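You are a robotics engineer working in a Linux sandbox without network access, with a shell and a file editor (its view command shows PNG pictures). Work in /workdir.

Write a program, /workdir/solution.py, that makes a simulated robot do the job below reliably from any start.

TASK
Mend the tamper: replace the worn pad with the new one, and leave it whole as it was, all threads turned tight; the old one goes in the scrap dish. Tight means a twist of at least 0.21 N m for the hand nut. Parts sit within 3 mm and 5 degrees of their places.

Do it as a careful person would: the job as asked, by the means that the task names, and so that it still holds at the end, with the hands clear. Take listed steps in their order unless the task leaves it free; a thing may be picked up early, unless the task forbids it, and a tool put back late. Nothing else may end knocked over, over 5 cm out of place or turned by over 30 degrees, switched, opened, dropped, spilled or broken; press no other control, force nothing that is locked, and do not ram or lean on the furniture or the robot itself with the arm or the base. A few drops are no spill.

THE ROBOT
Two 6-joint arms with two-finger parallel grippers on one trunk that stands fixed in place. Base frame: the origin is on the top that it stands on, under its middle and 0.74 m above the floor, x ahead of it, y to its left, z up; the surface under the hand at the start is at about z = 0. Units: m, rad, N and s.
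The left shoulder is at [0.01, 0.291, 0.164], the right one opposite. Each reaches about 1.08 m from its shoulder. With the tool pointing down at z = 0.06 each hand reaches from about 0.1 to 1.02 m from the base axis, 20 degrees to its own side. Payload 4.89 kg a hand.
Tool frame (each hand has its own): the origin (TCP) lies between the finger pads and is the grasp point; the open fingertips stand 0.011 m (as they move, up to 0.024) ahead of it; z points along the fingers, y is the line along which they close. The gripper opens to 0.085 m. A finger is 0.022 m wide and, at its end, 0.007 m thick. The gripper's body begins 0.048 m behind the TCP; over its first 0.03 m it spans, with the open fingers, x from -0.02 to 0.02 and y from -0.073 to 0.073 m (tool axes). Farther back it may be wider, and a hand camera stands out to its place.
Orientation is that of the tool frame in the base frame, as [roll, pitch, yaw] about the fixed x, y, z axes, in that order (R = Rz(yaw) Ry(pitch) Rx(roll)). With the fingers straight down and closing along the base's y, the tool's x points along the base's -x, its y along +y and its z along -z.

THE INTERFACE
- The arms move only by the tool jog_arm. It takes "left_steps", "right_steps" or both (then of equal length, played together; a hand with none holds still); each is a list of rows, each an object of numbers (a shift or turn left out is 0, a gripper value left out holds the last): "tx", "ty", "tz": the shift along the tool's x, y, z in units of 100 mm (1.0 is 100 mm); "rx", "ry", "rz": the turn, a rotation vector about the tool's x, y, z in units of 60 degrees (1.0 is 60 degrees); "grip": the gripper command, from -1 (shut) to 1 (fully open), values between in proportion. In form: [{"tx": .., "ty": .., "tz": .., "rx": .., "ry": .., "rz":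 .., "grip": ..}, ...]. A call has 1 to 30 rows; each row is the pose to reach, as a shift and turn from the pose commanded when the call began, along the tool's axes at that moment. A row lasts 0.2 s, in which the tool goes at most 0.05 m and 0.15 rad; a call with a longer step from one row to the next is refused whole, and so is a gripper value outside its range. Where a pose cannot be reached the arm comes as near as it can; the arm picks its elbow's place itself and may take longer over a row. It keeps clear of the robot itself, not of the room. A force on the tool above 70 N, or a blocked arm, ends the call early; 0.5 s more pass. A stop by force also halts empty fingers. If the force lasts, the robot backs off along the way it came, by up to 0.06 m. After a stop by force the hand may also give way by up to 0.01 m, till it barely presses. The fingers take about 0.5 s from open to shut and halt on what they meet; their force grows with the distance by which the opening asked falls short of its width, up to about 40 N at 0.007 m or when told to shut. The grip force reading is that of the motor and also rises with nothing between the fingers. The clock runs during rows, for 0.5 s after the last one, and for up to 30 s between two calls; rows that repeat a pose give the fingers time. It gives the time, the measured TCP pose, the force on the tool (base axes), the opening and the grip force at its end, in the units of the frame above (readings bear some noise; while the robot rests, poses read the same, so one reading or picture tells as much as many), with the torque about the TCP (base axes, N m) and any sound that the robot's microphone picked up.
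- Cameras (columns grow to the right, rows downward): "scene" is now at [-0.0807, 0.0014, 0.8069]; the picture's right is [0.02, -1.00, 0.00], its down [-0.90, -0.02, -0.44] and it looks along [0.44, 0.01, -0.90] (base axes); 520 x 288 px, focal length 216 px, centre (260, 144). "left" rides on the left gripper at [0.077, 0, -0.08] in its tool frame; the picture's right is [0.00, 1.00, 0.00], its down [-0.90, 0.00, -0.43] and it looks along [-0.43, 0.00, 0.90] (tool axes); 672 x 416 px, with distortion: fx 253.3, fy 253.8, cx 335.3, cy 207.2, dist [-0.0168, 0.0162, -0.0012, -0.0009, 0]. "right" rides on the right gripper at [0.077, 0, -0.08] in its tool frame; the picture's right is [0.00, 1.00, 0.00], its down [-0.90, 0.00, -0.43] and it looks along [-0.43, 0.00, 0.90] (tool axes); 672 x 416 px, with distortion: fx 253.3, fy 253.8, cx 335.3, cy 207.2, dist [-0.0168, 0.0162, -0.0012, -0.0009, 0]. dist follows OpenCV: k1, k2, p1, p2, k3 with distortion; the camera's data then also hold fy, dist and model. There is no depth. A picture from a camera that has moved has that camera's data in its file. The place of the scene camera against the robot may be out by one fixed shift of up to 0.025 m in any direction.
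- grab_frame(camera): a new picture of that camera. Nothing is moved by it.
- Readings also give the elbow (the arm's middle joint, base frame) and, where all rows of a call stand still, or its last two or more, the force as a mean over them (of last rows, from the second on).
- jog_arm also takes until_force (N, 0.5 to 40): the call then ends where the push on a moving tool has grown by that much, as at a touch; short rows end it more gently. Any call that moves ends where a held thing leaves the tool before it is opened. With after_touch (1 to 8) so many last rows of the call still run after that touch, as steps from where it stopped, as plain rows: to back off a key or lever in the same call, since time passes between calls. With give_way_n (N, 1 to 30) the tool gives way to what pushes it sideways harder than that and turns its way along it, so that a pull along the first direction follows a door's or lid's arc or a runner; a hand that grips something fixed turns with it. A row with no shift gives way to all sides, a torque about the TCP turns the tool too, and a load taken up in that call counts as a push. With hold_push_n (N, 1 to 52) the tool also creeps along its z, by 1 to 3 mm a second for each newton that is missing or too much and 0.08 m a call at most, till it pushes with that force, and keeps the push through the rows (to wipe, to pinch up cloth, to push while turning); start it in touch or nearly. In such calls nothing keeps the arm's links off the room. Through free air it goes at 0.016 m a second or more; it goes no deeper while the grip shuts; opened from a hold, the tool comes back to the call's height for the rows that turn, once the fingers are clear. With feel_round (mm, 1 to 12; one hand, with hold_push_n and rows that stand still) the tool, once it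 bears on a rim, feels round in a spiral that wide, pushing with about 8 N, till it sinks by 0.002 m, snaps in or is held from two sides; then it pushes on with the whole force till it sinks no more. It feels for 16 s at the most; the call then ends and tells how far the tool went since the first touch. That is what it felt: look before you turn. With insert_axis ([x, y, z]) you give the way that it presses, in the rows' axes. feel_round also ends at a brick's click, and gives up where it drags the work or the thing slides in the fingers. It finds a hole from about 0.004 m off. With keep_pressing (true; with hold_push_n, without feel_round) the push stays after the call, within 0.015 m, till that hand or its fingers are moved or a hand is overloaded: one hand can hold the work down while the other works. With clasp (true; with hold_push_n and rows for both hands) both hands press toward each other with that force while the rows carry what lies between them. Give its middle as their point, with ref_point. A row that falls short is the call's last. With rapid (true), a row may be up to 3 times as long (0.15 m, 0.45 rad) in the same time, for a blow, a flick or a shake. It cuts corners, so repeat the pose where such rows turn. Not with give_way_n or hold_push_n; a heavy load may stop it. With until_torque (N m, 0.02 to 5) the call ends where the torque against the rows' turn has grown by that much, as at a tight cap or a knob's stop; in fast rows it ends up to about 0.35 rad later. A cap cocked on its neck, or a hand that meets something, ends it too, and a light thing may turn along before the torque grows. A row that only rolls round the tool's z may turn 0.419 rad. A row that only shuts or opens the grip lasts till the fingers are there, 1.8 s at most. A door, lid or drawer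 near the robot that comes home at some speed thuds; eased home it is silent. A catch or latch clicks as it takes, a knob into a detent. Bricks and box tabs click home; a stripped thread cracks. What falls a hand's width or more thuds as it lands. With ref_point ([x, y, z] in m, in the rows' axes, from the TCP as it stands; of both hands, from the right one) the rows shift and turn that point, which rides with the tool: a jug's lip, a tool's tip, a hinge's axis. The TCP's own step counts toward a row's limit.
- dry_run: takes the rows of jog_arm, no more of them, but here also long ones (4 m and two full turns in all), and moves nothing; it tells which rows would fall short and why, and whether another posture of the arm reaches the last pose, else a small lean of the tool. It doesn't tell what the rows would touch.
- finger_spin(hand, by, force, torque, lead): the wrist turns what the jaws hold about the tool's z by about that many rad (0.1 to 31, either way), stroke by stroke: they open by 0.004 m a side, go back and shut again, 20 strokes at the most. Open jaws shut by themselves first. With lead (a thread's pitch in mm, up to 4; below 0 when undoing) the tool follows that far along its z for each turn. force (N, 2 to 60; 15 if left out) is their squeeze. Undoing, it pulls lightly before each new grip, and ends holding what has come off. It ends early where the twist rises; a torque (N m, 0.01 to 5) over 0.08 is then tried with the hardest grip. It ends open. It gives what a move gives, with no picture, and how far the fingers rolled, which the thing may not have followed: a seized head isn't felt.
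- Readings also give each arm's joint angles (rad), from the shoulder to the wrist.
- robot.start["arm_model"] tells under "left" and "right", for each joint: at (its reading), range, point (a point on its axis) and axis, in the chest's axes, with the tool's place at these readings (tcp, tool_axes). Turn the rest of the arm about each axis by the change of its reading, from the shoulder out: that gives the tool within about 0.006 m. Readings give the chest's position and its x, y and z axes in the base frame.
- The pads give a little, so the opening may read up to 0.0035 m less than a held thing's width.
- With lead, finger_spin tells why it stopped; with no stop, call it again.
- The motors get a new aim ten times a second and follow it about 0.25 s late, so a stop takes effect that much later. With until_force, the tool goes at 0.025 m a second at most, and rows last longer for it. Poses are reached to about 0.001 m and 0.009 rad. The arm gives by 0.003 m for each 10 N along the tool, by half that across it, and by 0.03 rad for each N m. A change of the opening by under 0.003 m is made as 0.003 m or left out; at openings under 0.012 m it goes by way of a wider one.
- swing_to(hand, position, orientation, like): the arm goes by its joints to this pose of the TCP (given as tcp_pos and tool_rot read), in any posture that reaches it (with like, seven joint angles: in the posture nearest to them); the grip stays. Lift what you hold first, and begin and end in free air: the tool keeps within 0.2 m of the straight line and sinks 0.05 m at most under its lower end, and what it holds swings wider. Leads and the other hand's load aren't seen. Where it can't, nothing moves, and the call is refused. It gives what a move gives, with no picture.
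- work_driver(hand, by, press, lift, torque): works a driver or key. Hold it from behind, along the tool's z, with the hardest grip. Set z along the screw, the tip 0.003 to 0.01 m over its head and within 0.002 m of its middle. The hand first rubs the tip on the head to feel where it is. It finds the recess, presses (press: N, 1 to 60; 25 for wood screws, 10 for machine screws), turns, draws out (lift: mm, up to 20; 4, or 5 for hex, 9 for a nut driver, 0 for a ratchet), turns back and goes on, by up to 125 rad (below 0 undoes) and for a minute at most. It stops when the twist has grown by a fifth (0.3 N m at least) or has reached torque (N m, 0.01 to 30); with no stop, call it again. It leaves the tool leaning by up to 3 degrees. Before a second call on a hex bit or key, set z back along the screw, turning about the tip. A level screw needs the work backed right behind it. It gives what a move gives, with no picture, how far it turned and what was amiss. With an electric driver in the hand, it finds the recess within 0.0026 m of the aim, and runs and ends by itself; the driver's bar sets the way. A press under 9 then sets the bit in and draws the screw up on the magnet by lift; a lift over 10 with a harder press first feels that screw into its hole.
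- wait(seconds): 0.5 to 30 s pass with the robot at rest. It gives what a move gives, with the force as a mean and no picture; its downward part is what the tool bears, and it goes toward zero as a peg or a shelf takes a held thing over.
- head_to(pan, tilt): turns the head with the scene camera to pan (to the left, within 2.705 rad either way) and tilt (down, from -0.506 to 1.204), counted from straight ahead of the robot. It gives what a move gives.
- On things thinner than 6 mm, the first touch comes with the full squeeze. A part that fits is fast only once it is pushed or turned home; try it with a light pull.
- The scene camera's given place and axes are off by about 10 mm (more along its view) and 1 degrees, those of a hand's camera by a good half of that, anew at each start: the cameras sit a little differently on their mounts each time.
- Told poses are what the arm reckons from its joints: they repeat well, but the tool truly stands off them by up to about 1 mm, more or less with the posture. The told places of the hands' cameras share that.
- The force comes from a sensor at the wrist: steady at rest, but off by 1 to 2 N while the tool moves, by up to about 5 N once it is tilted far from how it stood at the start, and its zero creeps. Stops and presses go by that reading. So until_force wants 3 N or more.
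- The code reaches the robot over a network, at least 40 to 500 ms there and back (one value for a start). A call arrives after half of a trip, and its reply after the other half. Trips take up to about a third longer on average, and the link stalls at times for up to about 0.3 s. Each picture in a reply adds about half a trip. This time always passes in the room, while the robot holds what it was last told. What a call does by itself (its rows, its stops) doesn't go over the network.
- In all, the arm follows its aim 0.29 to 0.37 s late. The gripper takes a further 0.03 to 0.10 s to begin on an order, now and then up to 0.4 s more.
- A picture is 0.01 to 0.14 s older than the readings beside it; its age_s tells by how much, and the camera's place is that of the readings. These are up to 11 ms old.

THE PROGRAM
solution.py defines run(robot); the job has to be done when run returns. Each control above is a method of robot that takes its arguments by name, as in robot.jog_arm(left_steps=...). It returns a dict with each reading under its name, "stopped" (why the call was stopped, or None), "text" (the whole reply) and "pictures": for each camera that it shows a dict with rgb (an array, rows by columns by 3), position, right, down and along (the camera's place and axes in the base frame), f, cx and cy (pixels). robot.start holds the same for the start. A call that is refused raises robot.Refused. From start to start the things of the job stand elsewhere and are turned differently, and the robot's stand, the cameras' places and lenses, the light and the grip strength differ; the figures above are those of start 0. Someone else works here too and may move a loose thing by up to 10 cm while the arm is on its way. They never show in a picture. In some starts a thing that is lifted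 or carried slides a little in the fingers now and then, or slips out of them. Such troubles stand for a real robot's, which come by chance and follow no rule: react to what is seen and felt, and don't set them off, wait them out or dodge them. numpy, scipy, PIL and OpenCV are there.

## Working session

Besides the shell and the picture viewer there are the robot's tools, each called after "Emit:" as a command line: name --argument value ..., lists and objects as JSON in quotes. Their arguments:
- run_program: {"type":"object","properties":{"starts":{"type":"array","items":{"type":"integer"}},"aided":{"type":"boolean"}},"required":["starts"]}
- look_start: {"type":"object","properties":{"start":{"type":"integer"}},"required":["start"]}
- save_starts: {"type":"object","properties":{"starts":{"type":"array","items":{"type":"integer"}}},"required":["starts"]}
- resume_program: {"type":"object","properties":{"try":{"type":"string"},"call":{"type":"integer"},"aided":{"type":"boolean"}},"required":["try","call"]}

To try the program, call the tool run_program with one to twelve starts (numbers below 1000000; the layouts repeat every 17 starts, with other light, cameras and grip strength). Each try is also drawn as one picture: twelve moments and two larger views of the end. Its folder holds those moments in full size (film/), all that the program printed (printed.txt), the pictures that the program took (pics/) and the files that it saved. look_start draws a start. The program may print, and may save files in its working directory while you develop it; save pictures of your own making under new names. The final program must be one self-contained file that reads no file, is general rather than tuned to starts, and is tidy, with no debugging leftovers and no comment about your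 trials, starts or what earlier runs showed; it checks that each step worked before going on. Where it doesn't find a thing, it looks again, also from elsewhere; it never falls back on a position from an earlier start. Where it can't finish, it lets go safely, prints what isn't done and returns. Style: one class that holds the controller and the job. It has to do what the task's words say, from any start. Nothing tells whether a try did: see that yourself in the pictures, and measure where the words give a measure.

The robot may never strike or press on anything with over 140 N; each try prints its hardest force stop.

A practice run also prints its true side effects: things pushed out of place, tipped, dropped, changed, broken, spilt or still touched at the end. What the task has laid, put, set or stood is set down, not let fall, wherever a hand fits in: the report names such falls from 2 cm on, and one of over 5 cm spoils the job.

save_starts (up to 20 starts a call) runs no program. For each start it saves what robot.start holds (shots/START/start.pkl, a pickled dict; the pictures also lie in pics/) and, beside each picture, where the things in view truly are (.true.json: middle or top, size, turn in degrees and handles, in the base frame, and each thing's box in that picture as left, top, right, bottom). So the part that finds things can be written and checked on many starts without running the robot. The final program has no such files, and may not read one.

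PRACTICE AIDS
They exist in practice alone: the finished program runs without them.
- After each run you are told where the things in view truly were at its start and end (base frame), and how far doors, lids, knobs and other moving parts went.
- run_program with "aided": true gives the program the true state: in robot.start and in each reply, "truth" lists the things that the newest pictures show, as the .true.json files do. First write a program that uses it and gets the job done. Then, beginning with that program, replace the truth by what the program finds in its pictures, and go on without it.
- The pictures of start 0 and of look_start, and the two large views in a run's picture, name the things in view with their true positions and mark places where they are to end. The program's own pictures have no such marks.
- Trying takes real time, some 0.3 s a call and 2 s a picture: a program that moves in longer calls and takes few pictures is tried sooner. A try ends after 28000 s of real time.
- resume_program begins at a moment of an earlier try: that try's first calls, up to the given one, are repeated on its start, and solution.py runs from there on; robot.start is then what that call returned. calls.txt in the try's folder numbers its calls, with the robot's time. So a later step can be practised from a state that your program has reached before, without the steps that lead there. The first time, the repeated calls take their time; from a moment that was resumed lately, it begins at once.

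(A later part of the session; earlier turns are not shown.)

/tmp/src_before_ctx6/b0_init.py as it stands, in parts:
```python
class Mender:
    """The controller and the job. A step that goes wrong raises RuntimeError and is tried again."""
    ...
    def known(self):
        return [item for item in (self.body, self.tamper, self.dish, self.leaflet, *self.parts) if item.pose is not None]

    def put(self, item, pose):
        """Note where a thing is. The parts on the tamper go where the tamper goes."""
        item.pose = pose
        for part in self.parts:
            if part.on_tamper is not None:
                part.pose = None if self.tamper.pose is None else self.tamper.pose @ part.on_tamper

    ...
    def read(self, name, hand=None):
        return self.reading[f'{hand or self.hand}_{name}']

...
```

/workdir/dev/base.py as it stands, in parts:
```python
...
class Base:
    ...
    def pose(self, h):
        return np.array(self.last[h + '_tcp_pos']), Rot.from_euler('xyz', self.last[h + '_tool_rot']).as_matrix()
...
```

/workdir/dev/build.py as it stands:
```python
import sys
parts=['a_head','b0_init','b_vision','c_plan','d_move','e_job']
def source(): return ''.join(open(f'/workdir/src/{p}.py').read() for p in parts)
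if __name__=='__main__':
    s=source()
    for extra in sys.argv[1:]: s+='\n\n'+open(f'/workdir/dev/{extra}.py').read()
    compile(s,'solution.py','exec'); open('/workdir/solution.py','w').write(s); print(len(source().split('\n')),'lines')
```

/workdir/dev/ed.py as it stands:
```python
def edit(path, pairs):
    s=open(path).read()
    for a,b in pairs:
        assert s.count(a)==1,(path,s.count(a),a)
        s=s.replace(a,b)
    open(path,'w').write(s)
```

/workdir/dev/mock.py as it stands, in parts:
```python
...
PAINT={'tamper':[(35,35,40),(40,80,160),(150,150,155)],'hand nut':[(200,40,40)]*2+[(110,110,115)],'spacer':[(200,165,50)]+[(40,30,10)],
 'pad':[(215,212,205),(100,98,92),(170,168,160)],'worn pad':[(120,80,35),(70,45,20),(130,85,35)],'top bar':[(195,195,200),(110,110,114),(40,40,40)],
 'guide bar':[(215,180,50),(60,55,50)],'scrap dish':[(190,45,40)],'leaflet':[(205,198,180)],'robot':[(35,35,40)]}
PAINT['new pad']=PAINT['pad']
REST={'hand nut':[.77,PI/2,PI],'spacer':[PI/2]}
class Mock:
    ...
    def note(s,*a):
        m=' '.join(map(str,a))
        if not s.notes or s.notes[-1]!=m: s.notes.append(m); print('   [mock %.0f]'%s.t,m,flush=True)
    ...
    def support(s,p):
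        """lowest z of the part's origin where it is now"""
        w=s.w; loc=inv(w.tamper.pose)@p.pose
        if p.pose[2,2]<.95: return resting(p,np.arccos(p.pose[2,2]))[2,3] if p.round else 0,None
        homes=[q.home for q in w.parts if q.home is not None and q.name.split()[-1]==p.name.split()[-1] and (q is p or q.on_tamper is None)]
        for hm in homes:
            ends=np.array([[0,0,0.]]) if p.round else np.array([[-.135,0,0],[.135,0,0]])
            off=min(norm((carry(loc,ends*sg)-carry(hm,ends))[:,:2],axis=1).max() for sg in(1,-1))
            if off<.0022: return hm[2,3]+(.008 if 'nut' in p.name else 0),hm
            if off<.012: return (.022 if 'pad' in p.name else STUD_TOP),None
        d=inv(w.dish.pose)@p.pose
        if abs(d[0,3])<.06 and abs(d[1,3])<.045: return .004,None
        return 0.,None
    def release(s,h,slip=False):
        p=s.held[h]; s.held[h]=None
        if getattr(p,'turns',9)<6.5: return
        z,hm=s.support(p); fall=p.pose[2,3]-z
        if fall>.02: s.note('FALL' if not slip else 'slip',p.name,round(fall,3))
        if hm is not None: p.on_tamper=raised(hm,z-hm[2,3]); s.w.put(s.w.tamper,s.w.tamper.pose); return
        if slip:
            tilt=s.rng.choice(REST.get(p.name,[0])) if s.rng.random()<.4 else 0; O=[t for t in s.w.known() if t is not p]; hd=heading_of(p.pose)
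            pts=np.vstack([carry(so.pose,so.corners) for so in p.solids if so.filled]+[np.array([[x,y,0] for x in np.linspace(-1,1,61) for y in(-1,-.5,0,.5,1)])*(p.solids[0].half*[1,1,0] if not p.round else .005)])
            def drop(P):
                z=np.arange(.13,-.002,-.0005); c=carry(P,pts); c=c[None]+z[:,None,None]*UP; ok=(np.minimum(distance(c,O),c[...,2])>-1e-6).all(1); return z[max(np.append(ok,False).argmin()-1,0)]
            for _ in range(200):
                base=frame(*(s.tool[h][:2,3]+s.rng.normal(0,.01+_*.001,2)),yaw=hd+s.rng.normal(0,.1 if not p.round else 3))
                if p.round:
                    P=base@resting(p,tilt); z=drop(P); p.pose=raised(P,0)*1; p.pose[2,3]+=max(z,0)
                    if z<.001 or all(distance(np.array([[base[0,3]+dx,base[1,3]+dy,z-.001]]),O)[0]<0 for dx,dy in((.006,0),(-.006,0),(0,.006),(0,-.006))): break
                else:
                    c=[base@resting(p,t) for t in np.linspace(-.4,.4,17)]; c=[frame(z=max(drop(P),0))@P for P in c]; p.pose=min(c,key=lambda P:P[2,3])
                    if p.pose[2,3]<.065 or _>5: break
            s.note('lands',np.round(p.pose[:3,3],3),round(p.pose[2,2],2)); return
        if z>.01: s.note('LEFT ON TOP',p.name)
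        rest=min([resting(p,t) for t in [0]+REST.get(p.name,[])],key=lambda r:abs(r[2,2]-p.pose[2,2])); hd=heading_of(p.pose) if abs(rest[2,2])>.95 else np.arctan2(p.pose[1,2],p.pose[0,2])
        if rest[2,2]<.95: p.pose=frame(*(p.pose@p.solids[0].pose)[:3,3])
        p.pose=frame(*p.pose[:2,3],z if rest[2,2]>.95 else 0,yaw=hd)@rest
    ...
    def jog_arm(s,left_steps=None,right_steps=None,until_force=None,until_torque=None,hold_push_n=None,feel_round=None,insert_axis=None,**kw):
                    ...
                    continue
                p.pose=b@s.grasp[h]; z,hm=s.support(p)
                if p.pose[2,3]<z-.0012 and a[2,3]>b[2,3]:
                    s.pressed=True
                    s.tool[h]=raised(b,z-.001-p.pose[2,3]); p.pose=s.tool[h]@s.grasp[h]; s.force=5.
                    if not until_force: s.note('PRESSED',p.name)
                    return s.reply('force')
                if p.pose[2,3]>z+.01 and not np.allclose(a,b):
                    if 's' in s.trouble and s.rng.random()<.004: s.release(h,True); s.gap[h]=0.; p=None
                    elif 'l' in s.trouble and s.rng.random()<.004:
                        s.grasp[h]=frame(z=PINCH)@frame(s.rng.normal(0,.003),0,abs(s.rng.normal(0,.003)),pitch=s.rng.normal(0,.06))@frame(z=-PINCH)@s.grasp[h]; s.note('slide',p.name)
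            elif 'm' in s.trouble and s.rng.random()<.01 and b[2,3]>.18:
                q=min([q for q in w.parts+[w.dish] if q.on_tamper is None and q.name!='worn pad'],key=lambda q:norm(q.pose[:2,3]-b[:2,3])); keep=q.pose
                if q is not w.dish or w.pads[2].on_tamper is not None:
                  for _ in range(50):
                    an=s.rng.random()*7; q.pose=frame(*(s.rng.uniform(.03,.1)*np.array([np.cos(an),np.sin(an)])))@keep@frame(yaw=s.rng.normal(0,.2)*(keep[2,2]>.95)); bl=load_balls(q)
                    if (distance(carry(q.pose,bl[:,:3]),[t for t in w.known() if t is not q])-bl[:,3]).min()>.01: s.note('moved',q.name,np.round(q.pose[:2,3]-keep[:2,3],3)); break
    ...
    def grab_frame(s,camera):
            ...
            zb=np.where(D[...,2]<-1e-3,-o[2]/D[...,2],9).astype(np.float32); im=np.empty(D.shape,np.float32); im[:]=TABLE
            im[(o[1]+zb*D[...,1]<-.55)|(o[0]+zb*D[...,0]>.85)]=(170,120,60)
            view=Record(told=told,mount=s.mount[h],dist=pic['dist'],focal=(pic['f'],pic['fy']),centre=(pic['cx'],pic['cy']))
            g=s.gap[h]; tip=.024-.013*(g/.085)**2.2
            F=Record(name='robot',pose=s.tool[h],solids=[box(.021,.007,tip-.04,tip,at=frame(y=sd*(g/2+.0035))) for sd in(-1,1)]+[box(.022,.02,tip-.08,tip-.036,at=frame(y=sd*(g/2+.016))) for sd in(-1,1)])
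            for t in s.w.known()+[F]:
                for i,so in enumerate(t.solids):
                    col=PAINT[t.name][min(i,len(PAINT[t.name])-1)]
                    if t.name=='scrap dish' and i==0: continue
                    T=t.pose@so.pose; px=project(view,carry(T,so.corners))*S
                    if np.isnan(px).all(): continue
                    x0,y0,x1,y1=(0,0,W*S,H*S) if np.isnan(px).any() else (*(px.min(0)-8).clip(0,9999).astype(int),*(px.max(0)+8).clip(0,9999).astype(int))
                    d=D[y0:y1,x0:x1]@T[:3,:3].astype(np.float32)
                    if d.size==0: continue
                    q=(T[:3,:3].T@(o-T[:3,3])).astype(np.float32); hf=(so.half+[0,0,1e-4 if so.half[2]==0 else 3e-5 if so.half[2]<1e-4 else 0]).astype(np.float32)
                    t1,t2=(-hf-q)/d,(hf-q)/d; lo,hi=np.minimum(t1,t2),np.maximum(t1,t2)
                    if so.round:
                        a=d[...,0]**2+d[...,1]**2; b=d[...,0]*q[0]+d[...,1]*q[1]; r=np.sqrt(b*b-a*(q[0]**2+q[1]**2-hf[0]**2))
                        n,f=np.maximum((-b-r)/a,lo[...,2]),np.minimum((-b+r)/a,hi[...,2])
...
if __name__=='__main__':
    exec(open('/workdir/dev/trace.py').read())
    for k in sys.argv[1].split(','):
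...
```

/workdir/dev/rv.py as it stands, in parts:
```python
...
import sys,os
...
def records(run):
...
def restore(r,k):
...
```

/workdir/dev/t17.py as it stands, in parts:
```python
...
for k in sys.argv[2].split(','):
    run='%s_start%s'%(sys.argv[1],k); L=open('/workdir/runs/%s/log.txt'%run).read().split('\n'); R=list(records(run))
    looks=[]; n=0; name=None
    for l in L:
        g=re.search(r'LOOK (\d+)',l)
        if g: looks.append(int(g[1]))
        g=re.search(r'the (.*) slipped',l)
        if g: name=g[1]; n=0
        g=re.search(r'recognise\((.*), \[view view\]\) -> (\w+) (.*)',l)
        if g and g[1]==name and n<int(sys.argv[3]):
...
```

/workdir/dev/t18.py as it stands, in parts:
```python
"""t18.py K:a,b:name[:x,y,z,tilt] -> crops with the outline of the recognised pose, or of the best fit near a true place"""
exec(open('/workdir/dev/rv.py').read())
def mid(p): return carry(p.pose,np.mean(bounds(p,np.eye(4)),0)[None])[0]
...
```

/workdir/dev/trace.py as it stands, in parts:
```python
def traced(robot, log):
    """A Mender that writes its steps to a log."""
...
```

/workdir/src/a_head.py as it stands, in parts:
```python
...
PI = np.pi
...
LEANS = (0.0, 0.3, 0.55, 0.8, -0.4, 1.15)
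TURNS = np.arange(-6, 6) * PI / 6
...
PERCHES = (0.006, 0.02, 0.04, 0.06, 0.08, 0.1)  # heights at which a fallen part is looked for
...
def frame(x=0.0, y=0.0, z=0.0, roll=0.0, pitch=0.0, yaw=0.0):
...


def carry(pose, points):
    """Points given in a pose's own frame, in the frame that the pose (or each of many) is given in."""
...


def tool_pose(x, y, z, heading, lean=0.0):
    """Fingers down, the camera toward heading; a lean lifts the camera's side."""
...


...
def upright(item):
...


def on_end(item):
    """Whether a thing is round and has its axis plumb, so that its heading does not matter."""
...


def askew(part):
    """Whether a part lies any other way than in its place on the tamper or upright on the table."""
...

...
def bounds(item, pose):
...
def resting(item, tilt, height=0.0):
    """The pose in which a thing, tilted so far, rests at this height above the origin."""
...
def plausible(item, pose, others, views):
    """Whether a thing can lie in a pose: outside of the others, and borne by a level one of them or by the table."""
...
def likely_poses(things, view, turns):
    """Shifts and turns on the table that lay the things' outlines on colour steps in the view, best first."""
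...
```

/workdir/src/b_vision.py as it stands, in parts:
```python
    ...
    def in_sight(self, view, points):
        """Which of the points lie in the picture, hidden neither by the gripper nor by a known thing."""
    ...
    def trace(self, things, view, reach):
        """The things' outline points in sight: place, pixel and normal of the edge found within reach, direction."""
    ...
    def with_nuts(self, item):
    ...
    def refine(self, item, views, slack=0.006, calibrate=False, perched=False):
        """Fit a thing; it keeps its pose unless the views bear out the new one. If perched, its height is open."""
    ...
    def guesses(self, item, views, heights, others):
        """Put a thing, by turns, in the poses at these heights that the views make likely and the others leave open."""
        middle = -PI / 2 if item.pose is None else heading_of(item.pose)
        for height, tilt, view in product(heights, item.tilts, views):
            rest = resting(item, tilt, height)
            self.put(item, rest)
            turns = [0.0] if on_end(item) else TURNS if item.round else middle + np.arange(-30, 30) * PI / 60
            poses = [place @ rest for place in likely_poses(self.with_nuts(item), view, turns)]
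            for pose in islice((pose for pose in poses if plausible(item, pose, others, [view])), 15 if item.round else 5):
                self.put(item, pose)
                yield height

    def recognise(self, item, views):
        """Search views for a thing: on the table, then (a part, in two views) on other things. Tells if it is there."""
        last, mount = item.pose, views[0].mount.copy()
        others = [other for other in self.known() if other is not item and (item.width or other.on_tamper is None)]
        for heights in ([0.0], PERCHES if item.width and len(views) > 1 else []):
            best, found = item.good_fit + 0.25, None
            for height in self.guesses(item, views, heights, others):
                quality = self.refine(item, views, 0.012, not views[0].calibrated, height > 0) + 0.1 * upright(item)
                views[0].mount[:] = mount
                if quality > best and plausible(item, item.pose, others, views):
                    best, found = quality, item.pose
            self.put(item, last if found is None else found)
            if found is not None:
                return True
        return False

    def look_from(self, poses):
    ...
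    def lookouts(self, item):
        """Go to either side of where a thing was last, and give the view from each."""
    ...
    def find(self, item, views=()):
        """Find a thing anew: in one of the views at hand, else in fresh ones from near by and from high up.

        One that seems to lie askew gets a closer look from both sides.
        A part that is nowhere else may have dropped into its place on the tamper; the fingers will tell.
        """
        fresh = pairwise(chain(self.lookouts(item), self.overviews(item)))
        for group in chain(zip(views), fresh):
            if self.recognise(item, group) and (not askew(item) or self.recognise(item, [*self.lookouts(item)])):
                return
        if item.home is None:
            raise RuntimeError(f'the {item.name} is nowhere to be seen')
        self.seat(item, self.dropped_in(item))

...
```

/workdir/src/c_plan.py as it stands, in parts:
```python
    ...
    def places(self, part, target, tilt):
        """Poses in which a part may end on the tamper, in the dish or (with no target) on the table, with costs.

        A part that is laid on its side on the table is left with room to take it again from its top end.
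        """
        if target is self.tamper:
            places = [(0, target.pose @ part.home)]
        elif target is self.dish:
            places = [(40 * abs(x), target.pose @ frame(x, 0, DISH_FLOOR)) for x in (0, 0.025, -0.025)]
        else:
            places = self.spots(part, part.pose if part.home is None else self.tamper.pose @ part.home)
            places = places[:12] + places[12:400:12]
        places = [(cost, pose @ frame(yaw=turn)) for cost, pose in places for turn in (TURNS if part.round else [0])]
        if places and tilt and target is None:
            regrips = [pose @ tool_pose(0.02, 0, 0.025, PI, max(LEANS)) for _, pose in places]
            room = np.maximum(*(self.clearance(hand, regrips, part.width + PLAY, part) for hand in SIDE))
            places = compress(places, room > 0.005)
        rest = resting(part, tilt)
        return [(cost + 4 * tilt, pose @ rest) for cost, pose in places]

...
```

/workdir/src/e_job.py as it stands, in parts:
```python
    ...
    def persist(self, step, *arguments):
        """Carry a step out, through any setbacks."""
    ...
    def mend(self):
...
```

View /workdir/v/m.png

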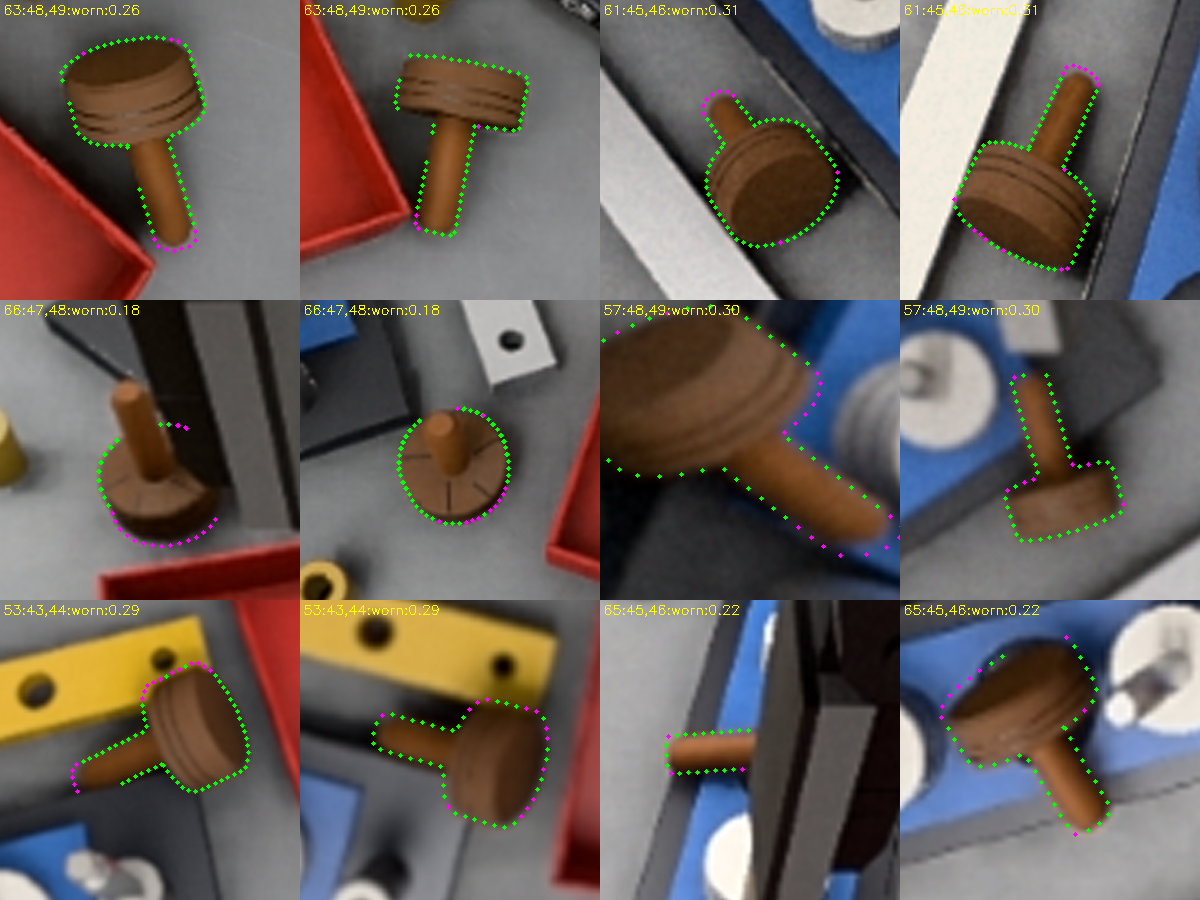

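```bash
cd /workdir; cat > dev/t19.py <<'EOF'
"""best true and best false candidates for dropped parts in recorded view pairs: t19.py RUN START,START pairs"""
exec(open('/workdir/dev/rv.py').read())
import re
def mid(p): return carry(p.pose,np.mean(bounds(p,np.eye(4)),0)[None])[0]
for k in sys.argv[2].split(','):
    run='%s_start%s'%(sys.argv[1],k); L=open('/workdir/runs/%s/log.txt'%run).read().split('\n'); R=list(records(run))
    looks=[]; n=0; name=None
    for l in L:
        g=re.search(r'LOOK (\d+)',l)
        if g: looks.append(int(g[1]))
        g=re.search(r'the (.*) slipped',l)
        if g: name=g[1]; n=0
        g=re.search(r'recognise\((.*), \[view view\]\) -> (\w+) (.*)',l)
        if g and g[1]==name and n<int(sys.argv[3]):
            n+=1; a,b=looks[-2:]
            _,v1=restore(R[a],int(k)); m,v2=restore(R[b],int(k)); views=[v1,v2]
            P=[p for p in m.parts if p.name==name and p.on_tamper is None]
            T=[t for i in (b,a,b+1,b+2,b+3) if i<len(R) for t in R[i]['truth'] or [] if 'centre' in t and t['name']==name.replace('new ','')]
            def loose(p): return min([norm(mid(p)[:2]-t['centre'][:2]) for t in T]+[9])
            if not P: continue
            p=max(P,key=loose)
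            T=[t for t in T if all(norm(mid(o)-t['centre'])>.012 for o in m.parts if o is not p and o.pose is not None and o.name.split()[-1]==name.split()[-1])]
            t=T[0] if T else dict(centre=[9,9,9],tilt=-1); others=[o for o in m.known() if o is not p]; p.good_fit=0; t0=time.time(); out=''
            for heights in ([0.],PERCHES):
                true,false=(0,''),(0,'')
                for h in m.guesses(p,views,heights,others):
                    q=m.refine(p,views,.012,False,h>0)+.1*upright(p)
                    if not plausible(p,p.pose,others,views): continue
                    tilt=np.degrees(np.arccos(p.pose[2,2])); e=norm(mid(p)-t['centre'])*1000; dt=abs(tilt-t['tilt'])
                    if not p.round or p.name=='spacer': dt=min(dt,abs(180-dt))
                    if e<6 and dt<15: true=max(true,(q,'t%.0f'%tilt))
                    else: false=max(false,(q,'t%.0f e%.0f'%(tilt,e)))
                out+=' | true %.2f %s false %.2f %s'%(*true,*false)
            print('%s %d,%d %s t%d'%(k,a,b,name,t['tilt']),[len(m.in_sight(v,np.array([t['centre']])+[0,0,.025]).nonzero()[0]) for v in views],out,'%.0fs'%(time.time()-t0),flush=True)
EOF
(timeout 570 python3 dev/t19.py 016 53,57,59,60,61,62 3 > /tmp/a.txt 2>&1 &  timeout 570 python3 dev/t19.py 016 63,65,66,68,69,70 3 > /tmp/b.txt 2>&1; wait); cat /tmp/a.txt /tmp/b.txt
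```

```text
53 42,43 worn pad t111 [0, 0]  | true 0.74 t111 false 0.39 t90 e7 | true 0.70 t108 false 0.33 t0 e25 14s
53 43,44 worn pad t111 [1, 1]  | true 0.67 t111 false 0.40 t90 e7 | true 0.71 t108 false 0.44 t0 e28 16s
53 44,45 worn pad t111 [1, 0]  | true 0.75 t111 false 0.43 t0 e20 | true 0.74 t101 false 0.48 t0 e16 17s
57 31,32 hand nut t180 [1, 1]  | true 0.80 t180 false 0.51 t0 e1 | true 0.00  false 0.42 t0 e174 9s
57 47,48 worn pad t81 [0, 1]  | true 0.00  false 0.52 t90 e6 | true 0.49 t92 false 0.35 t105 e24 17s
57 48,49 worn pad t81 [1, 1]  | true 0.57 t90 false 0.51 t0 e14 | true 0.73 t78 false 0.54 t10 e20 21s
57 51,52 worn pad t81 [1, 1]  | true 0.47 t90 false 0.53 t0 e285 | true 0.80 t85 false 0.48 t103 e13 31s
59 44,45 worn pad t19 [1, 1]  | true 0.49 t23 false 0.63 t0 e8 | true 0.93 t11 false 0.58 t0 e7 18s
59 54,55 new pad t0 [1, 0]  | true 0.96 t0 false 0.42 t23 e7 | true 0.00  false 0.50 t0 e177 28s
59 84,85 hand nut t40 [1, 1]  | true 0.82 t44 false 0.78 t0 e4 | true 0.00  false 0.37 t72 e111 27s
60 42,43 worn pad t0 [1, 1]  | true 0.75 t0 false 0.46 t23 e8 | true 0.88 t0 false 0.50 t0 e16 10s
60 52,53 new pad t90 [1, 0]  | true 0.00  false 0.51 t90 e441 | true 0.00  false 0.50 t0 e246 21s
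60 53,54 new pad t90 [0, 1]  | true 0.62 t90 false 0.58 t111 e5 | true 0.00  false 0.41 t99 e280 25s
60 54,55 new pad t90 [1, 1]  | true 0.69 t90 false 0.43 t0 e126 | true 0.78 t100 false 0.57 t0 e228 29s
60 131,132 spacer t90 [1, 1]  | true 0.88 t90 false 0.50 t34 e6 | true 0.81 t96 false 0.64 t56 e6 13s
60 133,134 spacer t0 [0, 1]  | true 0.77 t0 false 0.47 t34 e4 | true 0.00  false 0.45 t82 e393 10s
60 135,136 spacer t0 [0, 1]  | true 0.77 t0 false 0.50 t90 e1 | true 0.00  false 0.44 t83 e393 11s
61 42,43 worn pad t111 [1, 0]  | true 0.48 t111 false 0.77 t23 e28 | true 0.00  false 0.99 t14 e33 15s
61 45,46 worn pad t111 [1, 1]  | true 0.67 t111 false 0.55 t0 e20 | true 0.77 t108 false 0.50 t0 e22 10s
61 48,49 worn pad t111 [0, 0]  | true 0.00  false 0.38 t0 e659 | true 0.00  false 0.21 t0 e229 12s
62 27,28 hand nut t90 [1, 1]  | true 0.89 t90 false 0.64 t44 e5 | true 0.00  false 0.53 t66 e169 16s
62 28,29 hand nut t90 [1, 1]  | true 0.60 t90 false 0.41 t44 e4 | true 0.00  false 0.43 t54 e272 18s
62 29,30 hand nut t90 [1, 1]  | true 0.53 t90 false 0.70 t44 e4 | true 0.00  false 0.41 t95 e270 17s
63 33,34 top bar t0 [0, 0]  | true 0.00  false 0.53 t0 e355 | true 0.00  false 0.64 t3 e71 8s
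63 34,35 top bar t0 [0, 1]  | true 0.00  false 0.29 t0 e622 | true 0.98 t0 false 0.63 t1 e83 9s
63 48,49 worn pad t111 [1, 1]  | true 0.00  false 0.43 t0 e20 | true 0.00  false 0.46 t0 e21 12s
65 44,45 worn pad t106 [1, 0]  | true 0.00  false 0.26 t0 e86 | true 0.36 t119 false 0.61 t95 e9 28s
65 45,46 worn pad t106 [0, 1]  | true 0.00  false 0.35 t0 e629 | true 0.71 t110 false 0.46 t0 e15 28s
65 46,47 worn pad t106 [1, 1]  | true 0.00  false 0.53 t0 e665 | true 0.64 t109 false 0.53 t17 e26 27s
66 30,31 spacer t-1 [0, 0]  | true 0.00  false 1.05 t0 e15300 | true 0.00  false 1.01 t1 e15300 12s
66 39,40 guide bar t180 [1, 1]  | true 0.97 t0 false 0.56 t0 e55 | true 0.96 t0 false 0.47 t0 e56 10s
66 47,48 worn pad t-1 [0, 0]  | true 0.00  false 0.60 t0 e15558 | true 0.00  false 0.61 t0 e15558 9s
66 57,58 new pad t-1 [0, 0]  | true 0.00  false 0.84 t111 e15454 | true 0.00  false 0.86 t109 e15454 22s
66 58,59 new pad t-1 [0, 0]  | true 0.00  false 0.86 t111 e15454 | true 0.00  false 0.85 t109 e15454 23s
66 61,62 new pad t-1 [0, 0]  | true 0.00  false 0.71 t111 e15455 | true 0.00  false 0.76 t111 e15457 28s
68 30,31 hand nut t0 [1, 1]  | true 1.06 t0 false 0.71 t180 e1 | true 0.00  false 0.42 t89 e235 16s
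68 37,38 top bar t0 [1, 1]  | true 1.05 t0 false 0.31 t0 e22 | true 0.00  false 0.31 t3 e226 8s
/workdir/dev/t19.py:29: RuntimeWarning: invalid value encountered in arccos
  tilt=np.degrees(np.arccos(p.pose[2,2])); e=norm(mid(p)-t['centre'])*1000; dt=abs(tilt-t['tilt'])
68 48,49 guide bar t180 [1, 0]  | true 1.02 t0 false 0.67 t0 e55 | true 0.00  false 0.74 t0 e56 10s
68 56,57 worn pad t111 [0, 0]  | true 0.00  false 0.33 t0 e528 | true 0.00  false 0.31 t0 e288 20s
68 57,58 worn pad t111 [0, 1]  | true 0.77 t111 false 0.44 t0 e21 | true 0.85 t109 false 0.40 t111 e37 19s
68 60,61 worn pad t111 [1, 1]  | true 0.80 t111 false 0.41 t90 e7 | true 0.80 t109 false 0.29 t18 e36 15s
69 29,30 hand nut t0 [1, 1]  | true 1.01 t0 false 0.80 t44 e3 | true 0.00  false 0.59 t46 e381 11s
69 40,41 top bar t0 [1, 0]  | true 1.07 t0 false 0.31 t0 e21 | true 0.00  false 0.31 t0 e22 7s
69 42,43 top bar t0 [1, 1]  | true 1.05 t0 false 0.33 t0 e21 | true 1.05 t0 false 0.26 t0 e21 9s
69 44,45 top bar t0 [1, 1]  | true 1.06 t0 false 0.32 t0 e22 | true 1.06 t0 false 0.35 t0 e161 8s
70 29,30 hand nut t0 [1, 1]  | true 1.06 t0 false 0.91 t44 e3 | true 0.00  false 0.36 t35 e422 7s
70 36,37 hand nut t0 [1, 1]  | true 1.01 t0 false 0.91 t44 e3 | true 1.01 t0 false 0.91 t180 e7 18s
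70 47,48 spacer t0 [1, 1]  | true 0.59 t0 false 0.47 t34 e7 | true 0.51 t166 false 0.47 t0 e136 10s
70 48,49 spacer t0 [1, 1]  | true 0.89 t0 false 0.47 t90 e375 | true 0.00  false 0.52 t15 e263 13s
```

```bash
cd /workdir; cat > /tmp/e4.py <<'EOF'
exec(open('/workdir/dev/ed.py').read())
edit('/workdir/src/b_vision.py',[
("""            turns = [0.0] if on_end(item) else TURNS if item.round else middle + np.arange(-30, 30) * PI / 60
            poses = [place @ rest for place in likely_poses(self.with_nuts(item), view, turns)]
""","""            turns = [0.0] if on_end(item) else TURNS if item.round else middle + np.arange(-30, 30) * PI / 60
            rests = [rest, frame(yaw=PI) @ rest] if turns is TURNS else [rest]
            poses = [place @ rest for place in likely_poses(self.with_nuts(item), view, turns) for rest in rests]
"""),
("""        for heights in ([0.0], PERCHES if item.width and len(views) > 1 else []):
            best, found = item.good_fit + 0.25, None
            for height in self.guesses(item, views, heights, others):
                quality = self.refine(item, views, 0.012, not views[0].calibrated, height > 0) + 0.1 * upright(item)
                views[0].mount[:] = mount
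                if quality > best and plausible(item, item.pose, others, views):
                    best, found = quality, item.pose
            self.put(item, last if found is None else found)
            if found is not None:
                return True
        return False
""","""        in_depth = item.width and len(views) > 1
        best, found = item.good_fit + (0.17 if in_depth else 0.25), None
        for height in self.guesses(item, views, (0.0, *PERCHES) if in_depth else [0.0], others):
            if height and best > 0.8:
                break
            quality = self.refine(item, views, 0.012, not views[0].calibrated, height > 0)
            quality += 0.1 * upright(item) - 0.05 * (height > 0)
            views[0].mount[:] = mount
            if quality > best and plausible(item, item.pose, others, views):
                best, found = quality, item.pose
        self.put(item, last if found is None else found)
        return found is not None
"""),
])
EOF
python3 /tmp/e4.py && python3 dev/build.py; (timeout 570 python3 dev/t17.py 016 53,57,59,60,61,62 3 > /tmp/a.txt 2>&1 &  timeout 570 python3 dev/t17.py 016 63,65,66,68,69,70 3 > /tmp/b.txt 2>&1; wait); cat /tmp/a.txt /tmp/b.txt | sed 's/| true \[[^]]*\]/|/'
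```

```text
1313 lines
53 42,43 worn pad was False now True | t111 seen [False, True] err [-1.  1.  1.] t111 q0.74 17s
53 43,44 worn pad was False now True | t111 seen [True, True] err [-1.  1.  1.] t111 q0.67 20s
53 44,45 worn pad was False now True | t111 seen [True, True] err [-1.  1.  1.] t111 q0.75 19s
57 31,32 hand nut was True now True | t180 seen [True, True] err [ 1. -1. -0.] t180 q0.80 3s
57 47,48 worn pad was False now False | t81 seen [False, True] 19s
57 48,49 worn pad was True now True | t81 seen [True, True] err [ 2. -1. -1.] t78 q0.73 25s
57 51,52 worn pad was True now True | t81 seen [True, True] err [ 1. -3. -4.] t85 q0.80 33s
59 44,45 worn pad was True now True | t19 seen [False, False] err [ 1. -4. -2.] t11 q0.83 13s
59 54,55 new pad was True now True | t0 seen [False, False] err [ 0. -1. -1.] t0 q0.86 6s
59 84,85 hand nut was True now True | t40 seen [True, True] err [ 2.  1. -0.] t44 q0.82 5s
60 42,43 worn pad was True now True | t0 seen [False, False] err [ 0.  3. -3.] t0 q0.78 3s
60 52,53 new pad was False now False | t90 seen [True, False] 26s
60 53,54 new pad was False now True | t90 seen [False, True] err [-0.  1.  0.] t90 q0.62 31s
60 54,55 new pad was False now True | t90 seen [True, True] err [-1.  3. -2.] t100 q0.78 39s
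60 131,132 spacer was True now True | t90 seen [True, True] err [1. 0. 0.] t90 q0.88 4s
60 133,134 spacer was True now True | t0 seen [False, True] err [ 1. -0.  0.] t0 q0.67 13s
60 135,136 spacer was True now True | t0 seen [False, True] err [ 1. -1.  0.] t0 q0.67 14s
61 42,43 worn pad was True now True | t111 seen [False, False] err [  1. -29.  35.] t0 q0.76 5s
61 45,46 worn pad was True now True | t111 seen [True, True] err [-0.  0.  1.] t108 q0.77 12s
61 48,49 worn pad was False now False | t111 seen [False, False] 13s
62 27,28 hand nut was False now True | t90 seen [True, True] err [-0.  1. -0.] t90 q0.89 6s
62 28,29 hand nut was False now True | t90 seen [True, True] err [-0.  0. -0.] t90 q0.65 23s
62 29,30 hand nut was False now True | t90 seen [True, True] err [ 1.  0. -0.] t90 q0.88 4s
63 33,34 top bar was False now False | t0 seen [False, False] 9s
63 34,35 top bar was True now True | t0 seen [False, True] err [-2. -1.  0.] t0 q0.88 7s
63 48,49 worn pad was True now False | t111 seen [True, True] 17s
65 44,45 worn pad was False now False | t106 seen [True, False] 35s
65 45,46 worn pad was False now True | t106 seen [False, True] err [-0.  4. -2.] t110 q0.71 34s
65 46,47 worn pad was True now False | t106 seen [True, True] 33s
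66 30,31 spacer was True now True t0 q0.95 4s
66 39,40 guide bar was True now True t0 q0.87 2s
66 47,48 worn pad was True now True t0 q0.50 10s
66 57,58 new pad was False now True t111 q0.84 7s
66 58,59 new pad was True now True t111 q0.86 6s
66 61,62 new pad was False now True t111 q0.76 37s
68 30,31 hand nut was True now True | t0 seen [True, True] err [ 2. -0. -0.] t0 q0.96 5s
68 37,38 top bar was True now True | t0 seen [True, True] err [ 1. -0.  0.] t0 q0.95 1s
68 48,49 guide bar was True now True | t180 seen [True, True] err [ 1. -0.  0.] t0 q0.92 2s
68 56,57 worn pad was False now False | t111 seen [False, False] 21s
68 57,58 worn pad was True now True | t111 seen [False, True] err [ 1. -0. -0.] t109 q0.85 12s
68 60,61 worn pad was True now True | t111 seen [True, True] err [ 1. -0.  1.] t111 q0.80 18s
69 29,30 hand nut was True now True | t0 seen [True, True] err [-0. -1. -0.] t0 q0.91 3s
69 40,41 top bar was True now True | t0 seen [True, False] err [ 1. -0.  0.] t0 q0.97 2s
69 42,43 top bar was True now True | t0 seen [True, True] err [ 1.  0. -0.] t0 q0.95 2s
69 44,45 top bar was True now True | t0 seen [True, True] err [1. 0. 0.] t0 q0.96 1s
70 29,30 hand nut was True now True | t0 seen [True, True] err [-0.  0. -0.] t0 q0.96 3s
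70 36,37 hand nut was True now True | t0 seen [True, True] err [-1. -1. -0.] t0 q0.91 5s
70 47,48 spacer was False now True | t0 seen [True, True] err [ 2. -2. -3.] t14 q0.66 11s
70 48,49 spacer was True now True | t0 seen [True, True] err [-1.  0.  0.] t0 q0.79 5s
```

```bash
cd /workdir; cat > /tmp/e5.py <<'EOF'
exec(open('/workdir/dev/ed.py').read())
edit('/workdir/src/b_vision.py',[
("""            if self.recognise(item, group) and (not askew(item) or self.recognise(item, [*self.lookouts(item)])):
                return
""","""            if self.recognise(item, group):
                closer = list(self.lookouts(item)) if askew(item) else []
                if len(closer) < 2 or self.recognise(item, closer):
                    return
"""),
])
edit('/workdir/dev/mock.py',[
("'worn pad':[(120,80,35),(70,45,20),(130,85,35)]","'worn pad':[(130,90,58),(100,68,40),(130,78,35)]"),
("REST={'hand nut':[.77,PI/2,PI],'spacer':[PI/2]}","REST={'hand nut':[.77,PI/2,PI],'spacer':[PI/2],'worn pad':[1.93],'new pad':[1.93]}"),
("if s.rng.random()<.4 else 0;","if s.rng.random()<(.95 if 'p' in s.trouble else .4) else 0;"),
("if rest[2,2]<.95: p.pose=frame(*(p.pose@p.solids[0].pose)[:3,3])","if rest[2,2]<.95: p.pose=frame(*np.mean(bounds(p,p.pose),0))"),
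("if 's' in s.trouble and s.rng.random()<.004:","if 's' in s.trouble and s.rng.random()<.004 or 'p' in s.trouble and 'pad' in p.name and not hasattr(p,'fell') and s.rng.random()<.06:\n                        p.fell=True\n                       "),
("                    if t.name=='scrap dish' and i==0: continue\n","                    if t.name=='scrap dish' and i==0: continue\n                    if t.name=='new pad' and i==1 and not upright(t): col=(205,203,197)\n"),
])
EOF
python3 /tmp/e5.py; grep -n -A3 "p.fell=True" dev/mock.py | cut -c1-150; python3 dev/build.py; (timeout 570 python3 dev/mock.py 0,1,2,3 1 p > /tmp/a.txt 2>&1 &  timeout 570 python3 dev/mock.py 4,5,6,7 1 p > /tmp/b.txt 2>&1; wait); cat /tmp/a.txt /tmp/b.txt | cut -c1-600
```

```text
143:                        p.fell=True
144-                        s.release(h,True); s.gap[h]=0.; p=None
145-                    elif 'l' in s.trouble and s.rng.random()<.004:
146-                        s.grasp[h]=frame(z=PINCH)@frame(s.rng.normal(0,.003),0,abs(s.rng.normal(0,.003)),pitch=s.rng.normal(0,.06))@frame(z=-PINCH
1315 lines
   [mock 498] slip worn pad 0.06
   [mock 498] lands [ 0.268 -0.299  0.032] -0.35
   [mock 600] HIT scrap dish
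   [mock 601] LEFT ON TOP worn pad
   [mock 621] slip new pad 0.074
   [mock 621] lands [0.152 0.305 0.028] -0.35
The tamper is mended.
LAYOUT 0 ['HIT scrap dish', 'LEFT ON TOP worn pad'] sim 1104 s, 425 calls, 91 pics, real 82 s setbacks ['498 the worn pad slipped out of the fingers', '623 the new pad slipped out of the fingers', '662 the new pad has to be stood on the table first']
   [mock 493] slip worn pad 0.084
   [mock 570] slip new pad 0.114
   [mock 570] lands [0.301 0.195 0.028] -0.35
Stopped: no way to grip the new pad. Not done: fit the new pad, build the tamper up.
LAYOUT 1 ['new pad', 'guide bar', 'spacer', 'spacer', 'top bar', 'hand nut', 'hand nut', 'loose nut', 'loose nut'] sim 1003 s, 343 calls, 138 pics, real 394 s setbacks ['494 the worn pad slipped out of the fingers', '571 the new pad slipped out of the fingers', '617 no way to grip the new pad', '687 no way to grip the new pad', '753 no way to grip the new pad', '828 no way to grip the new pad', '870 no way to grip the new pad', '931 no way to grip the new pad', '996 no way to grip the new pad']
   [mock 508] slip worn pad 0.169
   [mock 508] lands [ 0.271 -0.188  0.031] -0.35
   [mock 534] slip new pad 0.105
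The tamper is mended.
LAYOUT 4 OK sim 966 s, 380 calls, 73 pics, real 37 s setbacks ['538 the new pad slipped out of the fingers']
   [mock 499] slip worn pad 0.034
   [mock 499] lands [ 0.36  -0.248  0.032] -0.35
   [mock 502] HIT worn pad
   [mock 631] HIT scrap dish
   [mock 632] LEFT ON TOP worn pad
   [mock 656] lands [0.365 0.28  0.028] -0.35
   [mock 656] HIT new pad
The tamper is mended.
LAYOUT 5 ['HIT worn pad', 'HIT scrap dish', 'LEFT ON TOP worn pad', 'HIT new pad'] sim 1150 s, 446 calls, 102 pics, real 107 s setbacks ['502 the worn pad slipped out of the fingers', '595 no way to grip the worn pad', '656 the new pad slipped out of the fingers', '699 the new pad has to be stood on the table first']
   [mock 501] slip worn pad 0.047
   [mock 587] slip new pad 0.082
The tamper is mended.
LAYOUT 6 OK sim 1037 s, 403 calls, 86 pics, real 68 s setbacks ['503 the worn pad slipped out of the fingers', '589 the new pad slipped out of the fingers']
   [mock 516] slip new pad 0.099
The tamper is mended.
LAYOUT 7 OK sim 956 s, 378 calls, 71 pics, real 45 s setbacks ['519 the new pad slipped out of the fingers']
```

```bash
cd /workdir; python3 - <<'EOF'
exec(open('/workdir/dev/ed.py').read())
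edit('/workdir/dev/mock.py',[
("        if p.pose[2,2]<.95: return resting(p,np.arccos(p.pose[2,2]))[2,3] if p.round else 0,None\n",
 "        if p.pose[2,2]<.95: return resting(p,np.arccos(p.pose[2,2]),.004*(abs(inv(w.dish.pose)@p.pose)[:2,3]<(.07,.055)).all())[2,3] if p.round else 0,None\n"),
("if z>.01: s.note('LEFT ON TOP',p.name)","if z>.01 and upright(p): s.note('LEFT ON TOP',p.name)"),
])
EOF
awk '$1>=570 && $1<690' /tmp/mock_1.log | cut -c1-190 | head -70; grep "refine(tamper" /tmp/mock_1.log | tail -1; grep "find(leaf\|find(scrap" /tmp/mock_1.log | tail -2;  grep -A2 "lay_down" /tmp/mock_1.log | head -0
```

```text
 570.8     !! approach(<generator object Mender) RuntimeError('the new pad slipped out of the fingers')
 570.8 recover()
 572.3  set_gap(0.04) -> None left <0.2780 0.0120 0.2400 h-14.0 t0.0> F [0, 0, 0.0] T 0 g 0.04
 573.5  rise(0, 0.01, until_force=30) -> False left <0.2780 0.0120 0.2400 h-14.0 t0.0> F [0, 0, 0.0] T 0 g 0.04
 573.5 bring(new pad, tamper)
 573.5  reach_for(new pad, tamper)
 573.5   approach(<generator object Mender)
 573.5    in_reach([5]) -> True
 575.6   .. -> [<0.2780 0.0120 0.2400 h-37.0 t0.0> <0.2780 0.0120 0.0547 h-37.0 t0.0>] left <0.2780 0.0120 0.2400 h-37.0 t0.0> F [0, 0, 0.0] T 0 g 0.04
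 577.1   set_gap(0.032) -> None left <0.2780 0.0120 0.2400 h-37.0 t0.0> F [0, 0, 0.0] T 0 g 0.032
 577.1   refine(new pad, [view]) -> 0 <0.2780 0.0120 0.0000 h-37.0 t0.0>
 577.1   find(new pad, [])
 577.1    approach(<generator object Mender)
 577.1     in_reach([3]) -> True
 579.4    .. -> [<0.3262 0.0758 0.3000 h-30.0 t0.0>] left <0.3260 0.0760 0.3000 h-30.0 t0.0> F [0, 0, 0.0] T 0 g 0.032
 579.4    approach(<generator object Mender)
 579.4     in_reach([5]) -> True
 582.1    .. -> [<0.2299 -0.0519 0.3000 h-60.0 t0.0>] left <0.2300 -0.0520 0.3000 h-60.0 t0.0> F [0, 0, 0.0] T 0 g 0.032
 582.1    recognise(new pad, [view view]) -> True <0.3006 0.1953 0.0280 h-84.9 t69.4>
 582.1    approach(<generator object Mender)
 582.1     in_reach([8]) -> True
 585.4    .. -> [<0.3802 0.2024 0.3000 h-30.0 t0.0>] left <0.3800 0.2020 0.3000 h-30.0 t0.0> F [0, 0, 0.0] T 0 g 0.032
 585.4    approach(<generator object Mender)
 585.4     in_reach([9]) -> True
 588.9    .. -> [<0.2209 0.1882 0.3000 h-90.0 t0.0>] left <0.2210 0.1880 0.3000 h-90.0 t0.0> F [0, 0, 0.0] T 0 g 0.032
 588.9    recognise(new pad, [view view]) -> True <0.3006 0.1953 0.0280 h-84.9 t69.4>
 588.9   find(new pad, []) -> None <0.3006 0.1953 0.0280 h-84.9 t69.4>
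 588.9   approach(<generator object Mender)
 588.9   .. -> None left <0.2210 0.1880 0.3000 h-90.0 t0.0> F [0, 0, 0.0] T 0 g 0.032
 588.9   approach(<generator object Mender)
 588.9   .. -> None left <0.2210 0.1880 0.3000 h-90.0 t0.0> F [0, 0, 0.0] T 0 g 0.032
 588.9   find(new pad)
 588.9    approach(<generator object Mender)
 588.9     in_reach([17]) -> True
 594.0    .. -> [<0.3803 0.2024 0.3000 h30.0 t0.0>] left <0.3800 0.2020 0.3000 h30.0 t0.0> F [0, 0, 0.0] T 0 g 0.032
 594.0    approach(<generator object Mender)
 594.0     in_reach([13]) -> True
 598.3    .. -> [<0.2209 0.1883 0.3000 h-60.0 t0.0>] left <0.2210 0.1880 0.3000 h-60.0 t0.0> F [0, 0, 0.0] T 0 g 0.032
 598.3    recognise(new pad, [view view]) -> True <0.3005 0.1953 0.0280 h-84.7 t69.4>
 598.3    approach(<generator object Mender)
 598.3     in_reach([5]) -> True
 601.0    .. -> [<0.3802 0.2027 0.3000 h-90.0 t0.0>] left <0.3800 0.2030 0.3000 h-90.0 t0.0> F [0, 0, 0.0] T 0 g 0.032
 601.0    approach(<generator object Mender)
 601.0     in_reach([5]) -> True
 603.7    .. -> [<0.2209 0.1880 0.3000 h-60.0 t0.0>] left <0.2210 0.1880 0.3000 h-60.0 t0.0> F [0, 0, 0.0] T 0 g 0.032
 603.7    recognise(new pad, [view view]) -> True <0.3005 0.1953 0.0280 h-84.9 t69.4>
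 603.7   find(new pad) -> None <0.3005 0.1953 0.0280 h-84.9 t69.4>
 603.7   approach(<generator object Mender)
 603.7   .. -> None left <0.2210 0.1880 0.3000 h-60.0 t0.0> F [0, 0, 0.0] T 0 g 0.032
 603.7   approach(<generator object Mender)
 603.7   .. -> None left <0.2210 0.1880 0.3000 h-60.0 t0.0> F [0, 0, 0.0] T 0 g 0.032
 603.7   find(new pad)
 603.7    approach(<generator object Mender)
 603.7     in_reach([13]) -> True
 608.0    .. -> [<0.3802 0.2024 0.3000 h30.0 t0.0>] left <0.3800 0.2020 0.3000 h30.0 t0.0> F [0, 0, 0.0] T 0 g 0.032
 608.0    approach(<generator object Mender)
 608.0     in_reach([4]) -> True
 610.5    .. -> [<0.2209 0.1882 0.3000 h30.0 t0.0>] left <0.2210 0.1880 0.3000 h30.0 t0.0> F [0, 0, 0.0] T 0 g 0.032
 610.5    recognise(new pad, [view view]) -> True <0.3006 0.1953 0.0280 h-84.8 t69.4>
 610.5    approach(<generator object Mender)
 610.5     in_reach([4]) -> True
 613.0    .. -> [<0.3802 0.2026 0.3000 h30.0 t0.0>] left <0.3800 0.2030 0.3000 h30.0 t0.0> F [0, 0, 0.0] T 0 g 0.032
 613.0    approach(<generator object Mender)
 613.0     in_reach([13]) -> True
 617.3    .. -> [<0.2209 0.1881 0.3000 h-60.0 t0.0>] left <0.2210 0.1880 0.3000 h-60.0 t0.0> F [0, 0, 0.0] T 0 g 0.032
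 617.3    recognise(new pad, [view view]) -> True <0.3006 0.1953 0.0280 h-84.9 t69.4>
 617.3   find(new pad) -> None <0.3006 0.1953 0.0280 h-84.9 t69.4>
 617.3   !! reach_for(new pad, tamper) RuntimeError('no way to grip the new pad')
 617.3 recover()
 619.2  set_gap(0.04) -> None left <0.2210 0.1880 0.3000 h-60.0 t0.0> F [0, 0, 0.0] T 0 g 0.04
 483.7   refine(tamper, [view view], 0.002) -> 0.9758 <0.2670 0.0380 0.0000 h-67.0 t0.0>
 123.0  find(scrap dish, [view view])
 123.0  find(scrap dish, [view view]) -> None <0.3570 -0.2461 0.0000 h-89.2 t0.0>
```

```bash
cd /workdir; python3 - <<'EOF'
exec(open('/workdir/dev/ed.py').read())
edit('/workdir/src/c_plan.py',[("tool_pose(0.02, 0, 0.025, PI, max(LEANS))","tool_pose(0.02, 0, 0.03, PI, max(LEANS))")])
edit('/workdir/dev/mock.py',[("if 's' in s.trouble and s.rng.random()<.004 or 'p' in s.trouble and 'pad' in p.name and not hasattr(p,'fell') and s.rng.random()<.06:\n                        p.fell=True\n",
"if 's' in s.trouble and s.rng.random()<.004 or 'p' in s.trouble and not hasattr(s,'fell') and norm((b-a)[:2,3])>.008 and s.rng.random()<.2:\n                        s.fell=True\n")])
EOF
cat > dev/mock2.py <<'EOF'
"""single steps with a forced slip: mock2.py LAYOUTS STEPS TRIALS [seed]; steps 0-5 off, 6 worn, 7 new, 8-13 on"""
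import sys; argv=sys.argv; __name__='x'
exec(open('/workdir/dev/mock.py').read()); exec(open('/workdir/dev/trace.py').read())
for k in map(int,argv[1].split(',')):
    m=Mock(k,0,''); M=Mender(m); saved=[]; steps=list(map(int,argv[2].split(','))); persist=Mender.persist
    class Done(Exception): pass
    def keep(self,step,*a):
        if step.__name__=='bring':
            saved.append(copy.deepcopy((m,M,a),{id(m.rays):m.rays,id(m.start):m.start,id(m.frames):[]}))
            if len(saved)>max(steps): raise Done
        return persist(self,step,*a)
    Mender.persist=keep
    try: M.mend()
    except Done: pass
    Mender.persist=persist
    for i in steps:
        for n in range(int(argv[3])):
            seed=int(argv[4]) if len(argv)>4 else 0
            m2,M2,a=copy.deepcopy(saved[i],{id(m.rays):m.rays,id(m.start):m.start}); m2.trouble='p'; m2.rng=np.random.default_rng([seed,k,i,n]); m2.notes=[]
            m2.note=lambda *x,m2=m2:(lambda t:m2.notes.append(t) if t not in m2.notes[-1:] else 0)(' '.join(map(str,x)))
            T=traced(m2,open('/tmp/mock_%d_%d_%d.log'%(k,i,n),'w')); vars(T).update(vars(M2)); t0,s0=time.time(),m2.t
            try: T.persist(T.bring,*a); out='done'
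            except RuntimeError as e: out='FAILED'
            except Exception: out='CRASH'; traceback.print_exc(limit=-3)
            p=m2.w.parts[[q is a[0] for q in T.parts].index(True)]
            good=(p.on_tamper is not None and getattr(p,'turns',0)<=0) if a[1] is T.tamper else norm((inv(m2.w.dish.pose)@p.pose)[:2,3])<.06 if a[1] is T.dish else norm((p.pose-a[0].pose)[:3,3])<.02
            print(k,i,n,out,'OK' if good else 'BAD','%.0f/%.0f s'%(m2.t-s0,time.time()-t0),[x for x in m2.notes if not x.startswith(('slip','felt'))],[' '.join(x.split()[1:])[:34] for x in T.setbacks[1:]],flush=True)
EOF
(timeout 570 python3 dev/mock2.py 0,1,2 6,7 3 > /tmp/a.txt 2>&1 &  timeout 570 python3 dev/mock2.py 4,5,6 6,7 3 > /tmp/b.txt 2>&1; wait); cat /tmp/a.txt /tmp/b.txt | cut -c1-330
```

```text
0 6 0 done OK 73/30 s ['lands [0.287 0.005 0.05 ] -0.35'] []
0 6 1 done OK 32/2 s [] []
0 6 2 done OK 73/22 s ['lands [ 0.255 -0.143  0.04 ] -0.35'] []
0 7 0 done OK 158/83 s ['lands [0.154 0.278 0.028] -0.35'] ['the new pad has to be stood on the']
0 7 1 done OK 126/12 s ['lands [0.15  0.284 0.028] -0.35'] ['the new pad has to be stood on the']
0 7 2 done OK 41/2 s [] []
4 6 0 FAILED BAD 477/347 s ['lands [ 0.247 -0.019  0.05 ] -0.35'] ['no way to grip the worn pad', 'no way to grip the worn pad', 'no way to grip the worn pad', 'no way to grip the worn pad', 'no way to grip the worn pad', 'no way to grip the worn pad', 'no way to grip the worn pad']
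4 6 1 done OK 79/25 s ['lands [ 0.292 -0.083  0.042] -0.35'] []
4 6 2 done OK 69/19 s ['lands [0.218 0.042 0.049] -0.35'] []
```

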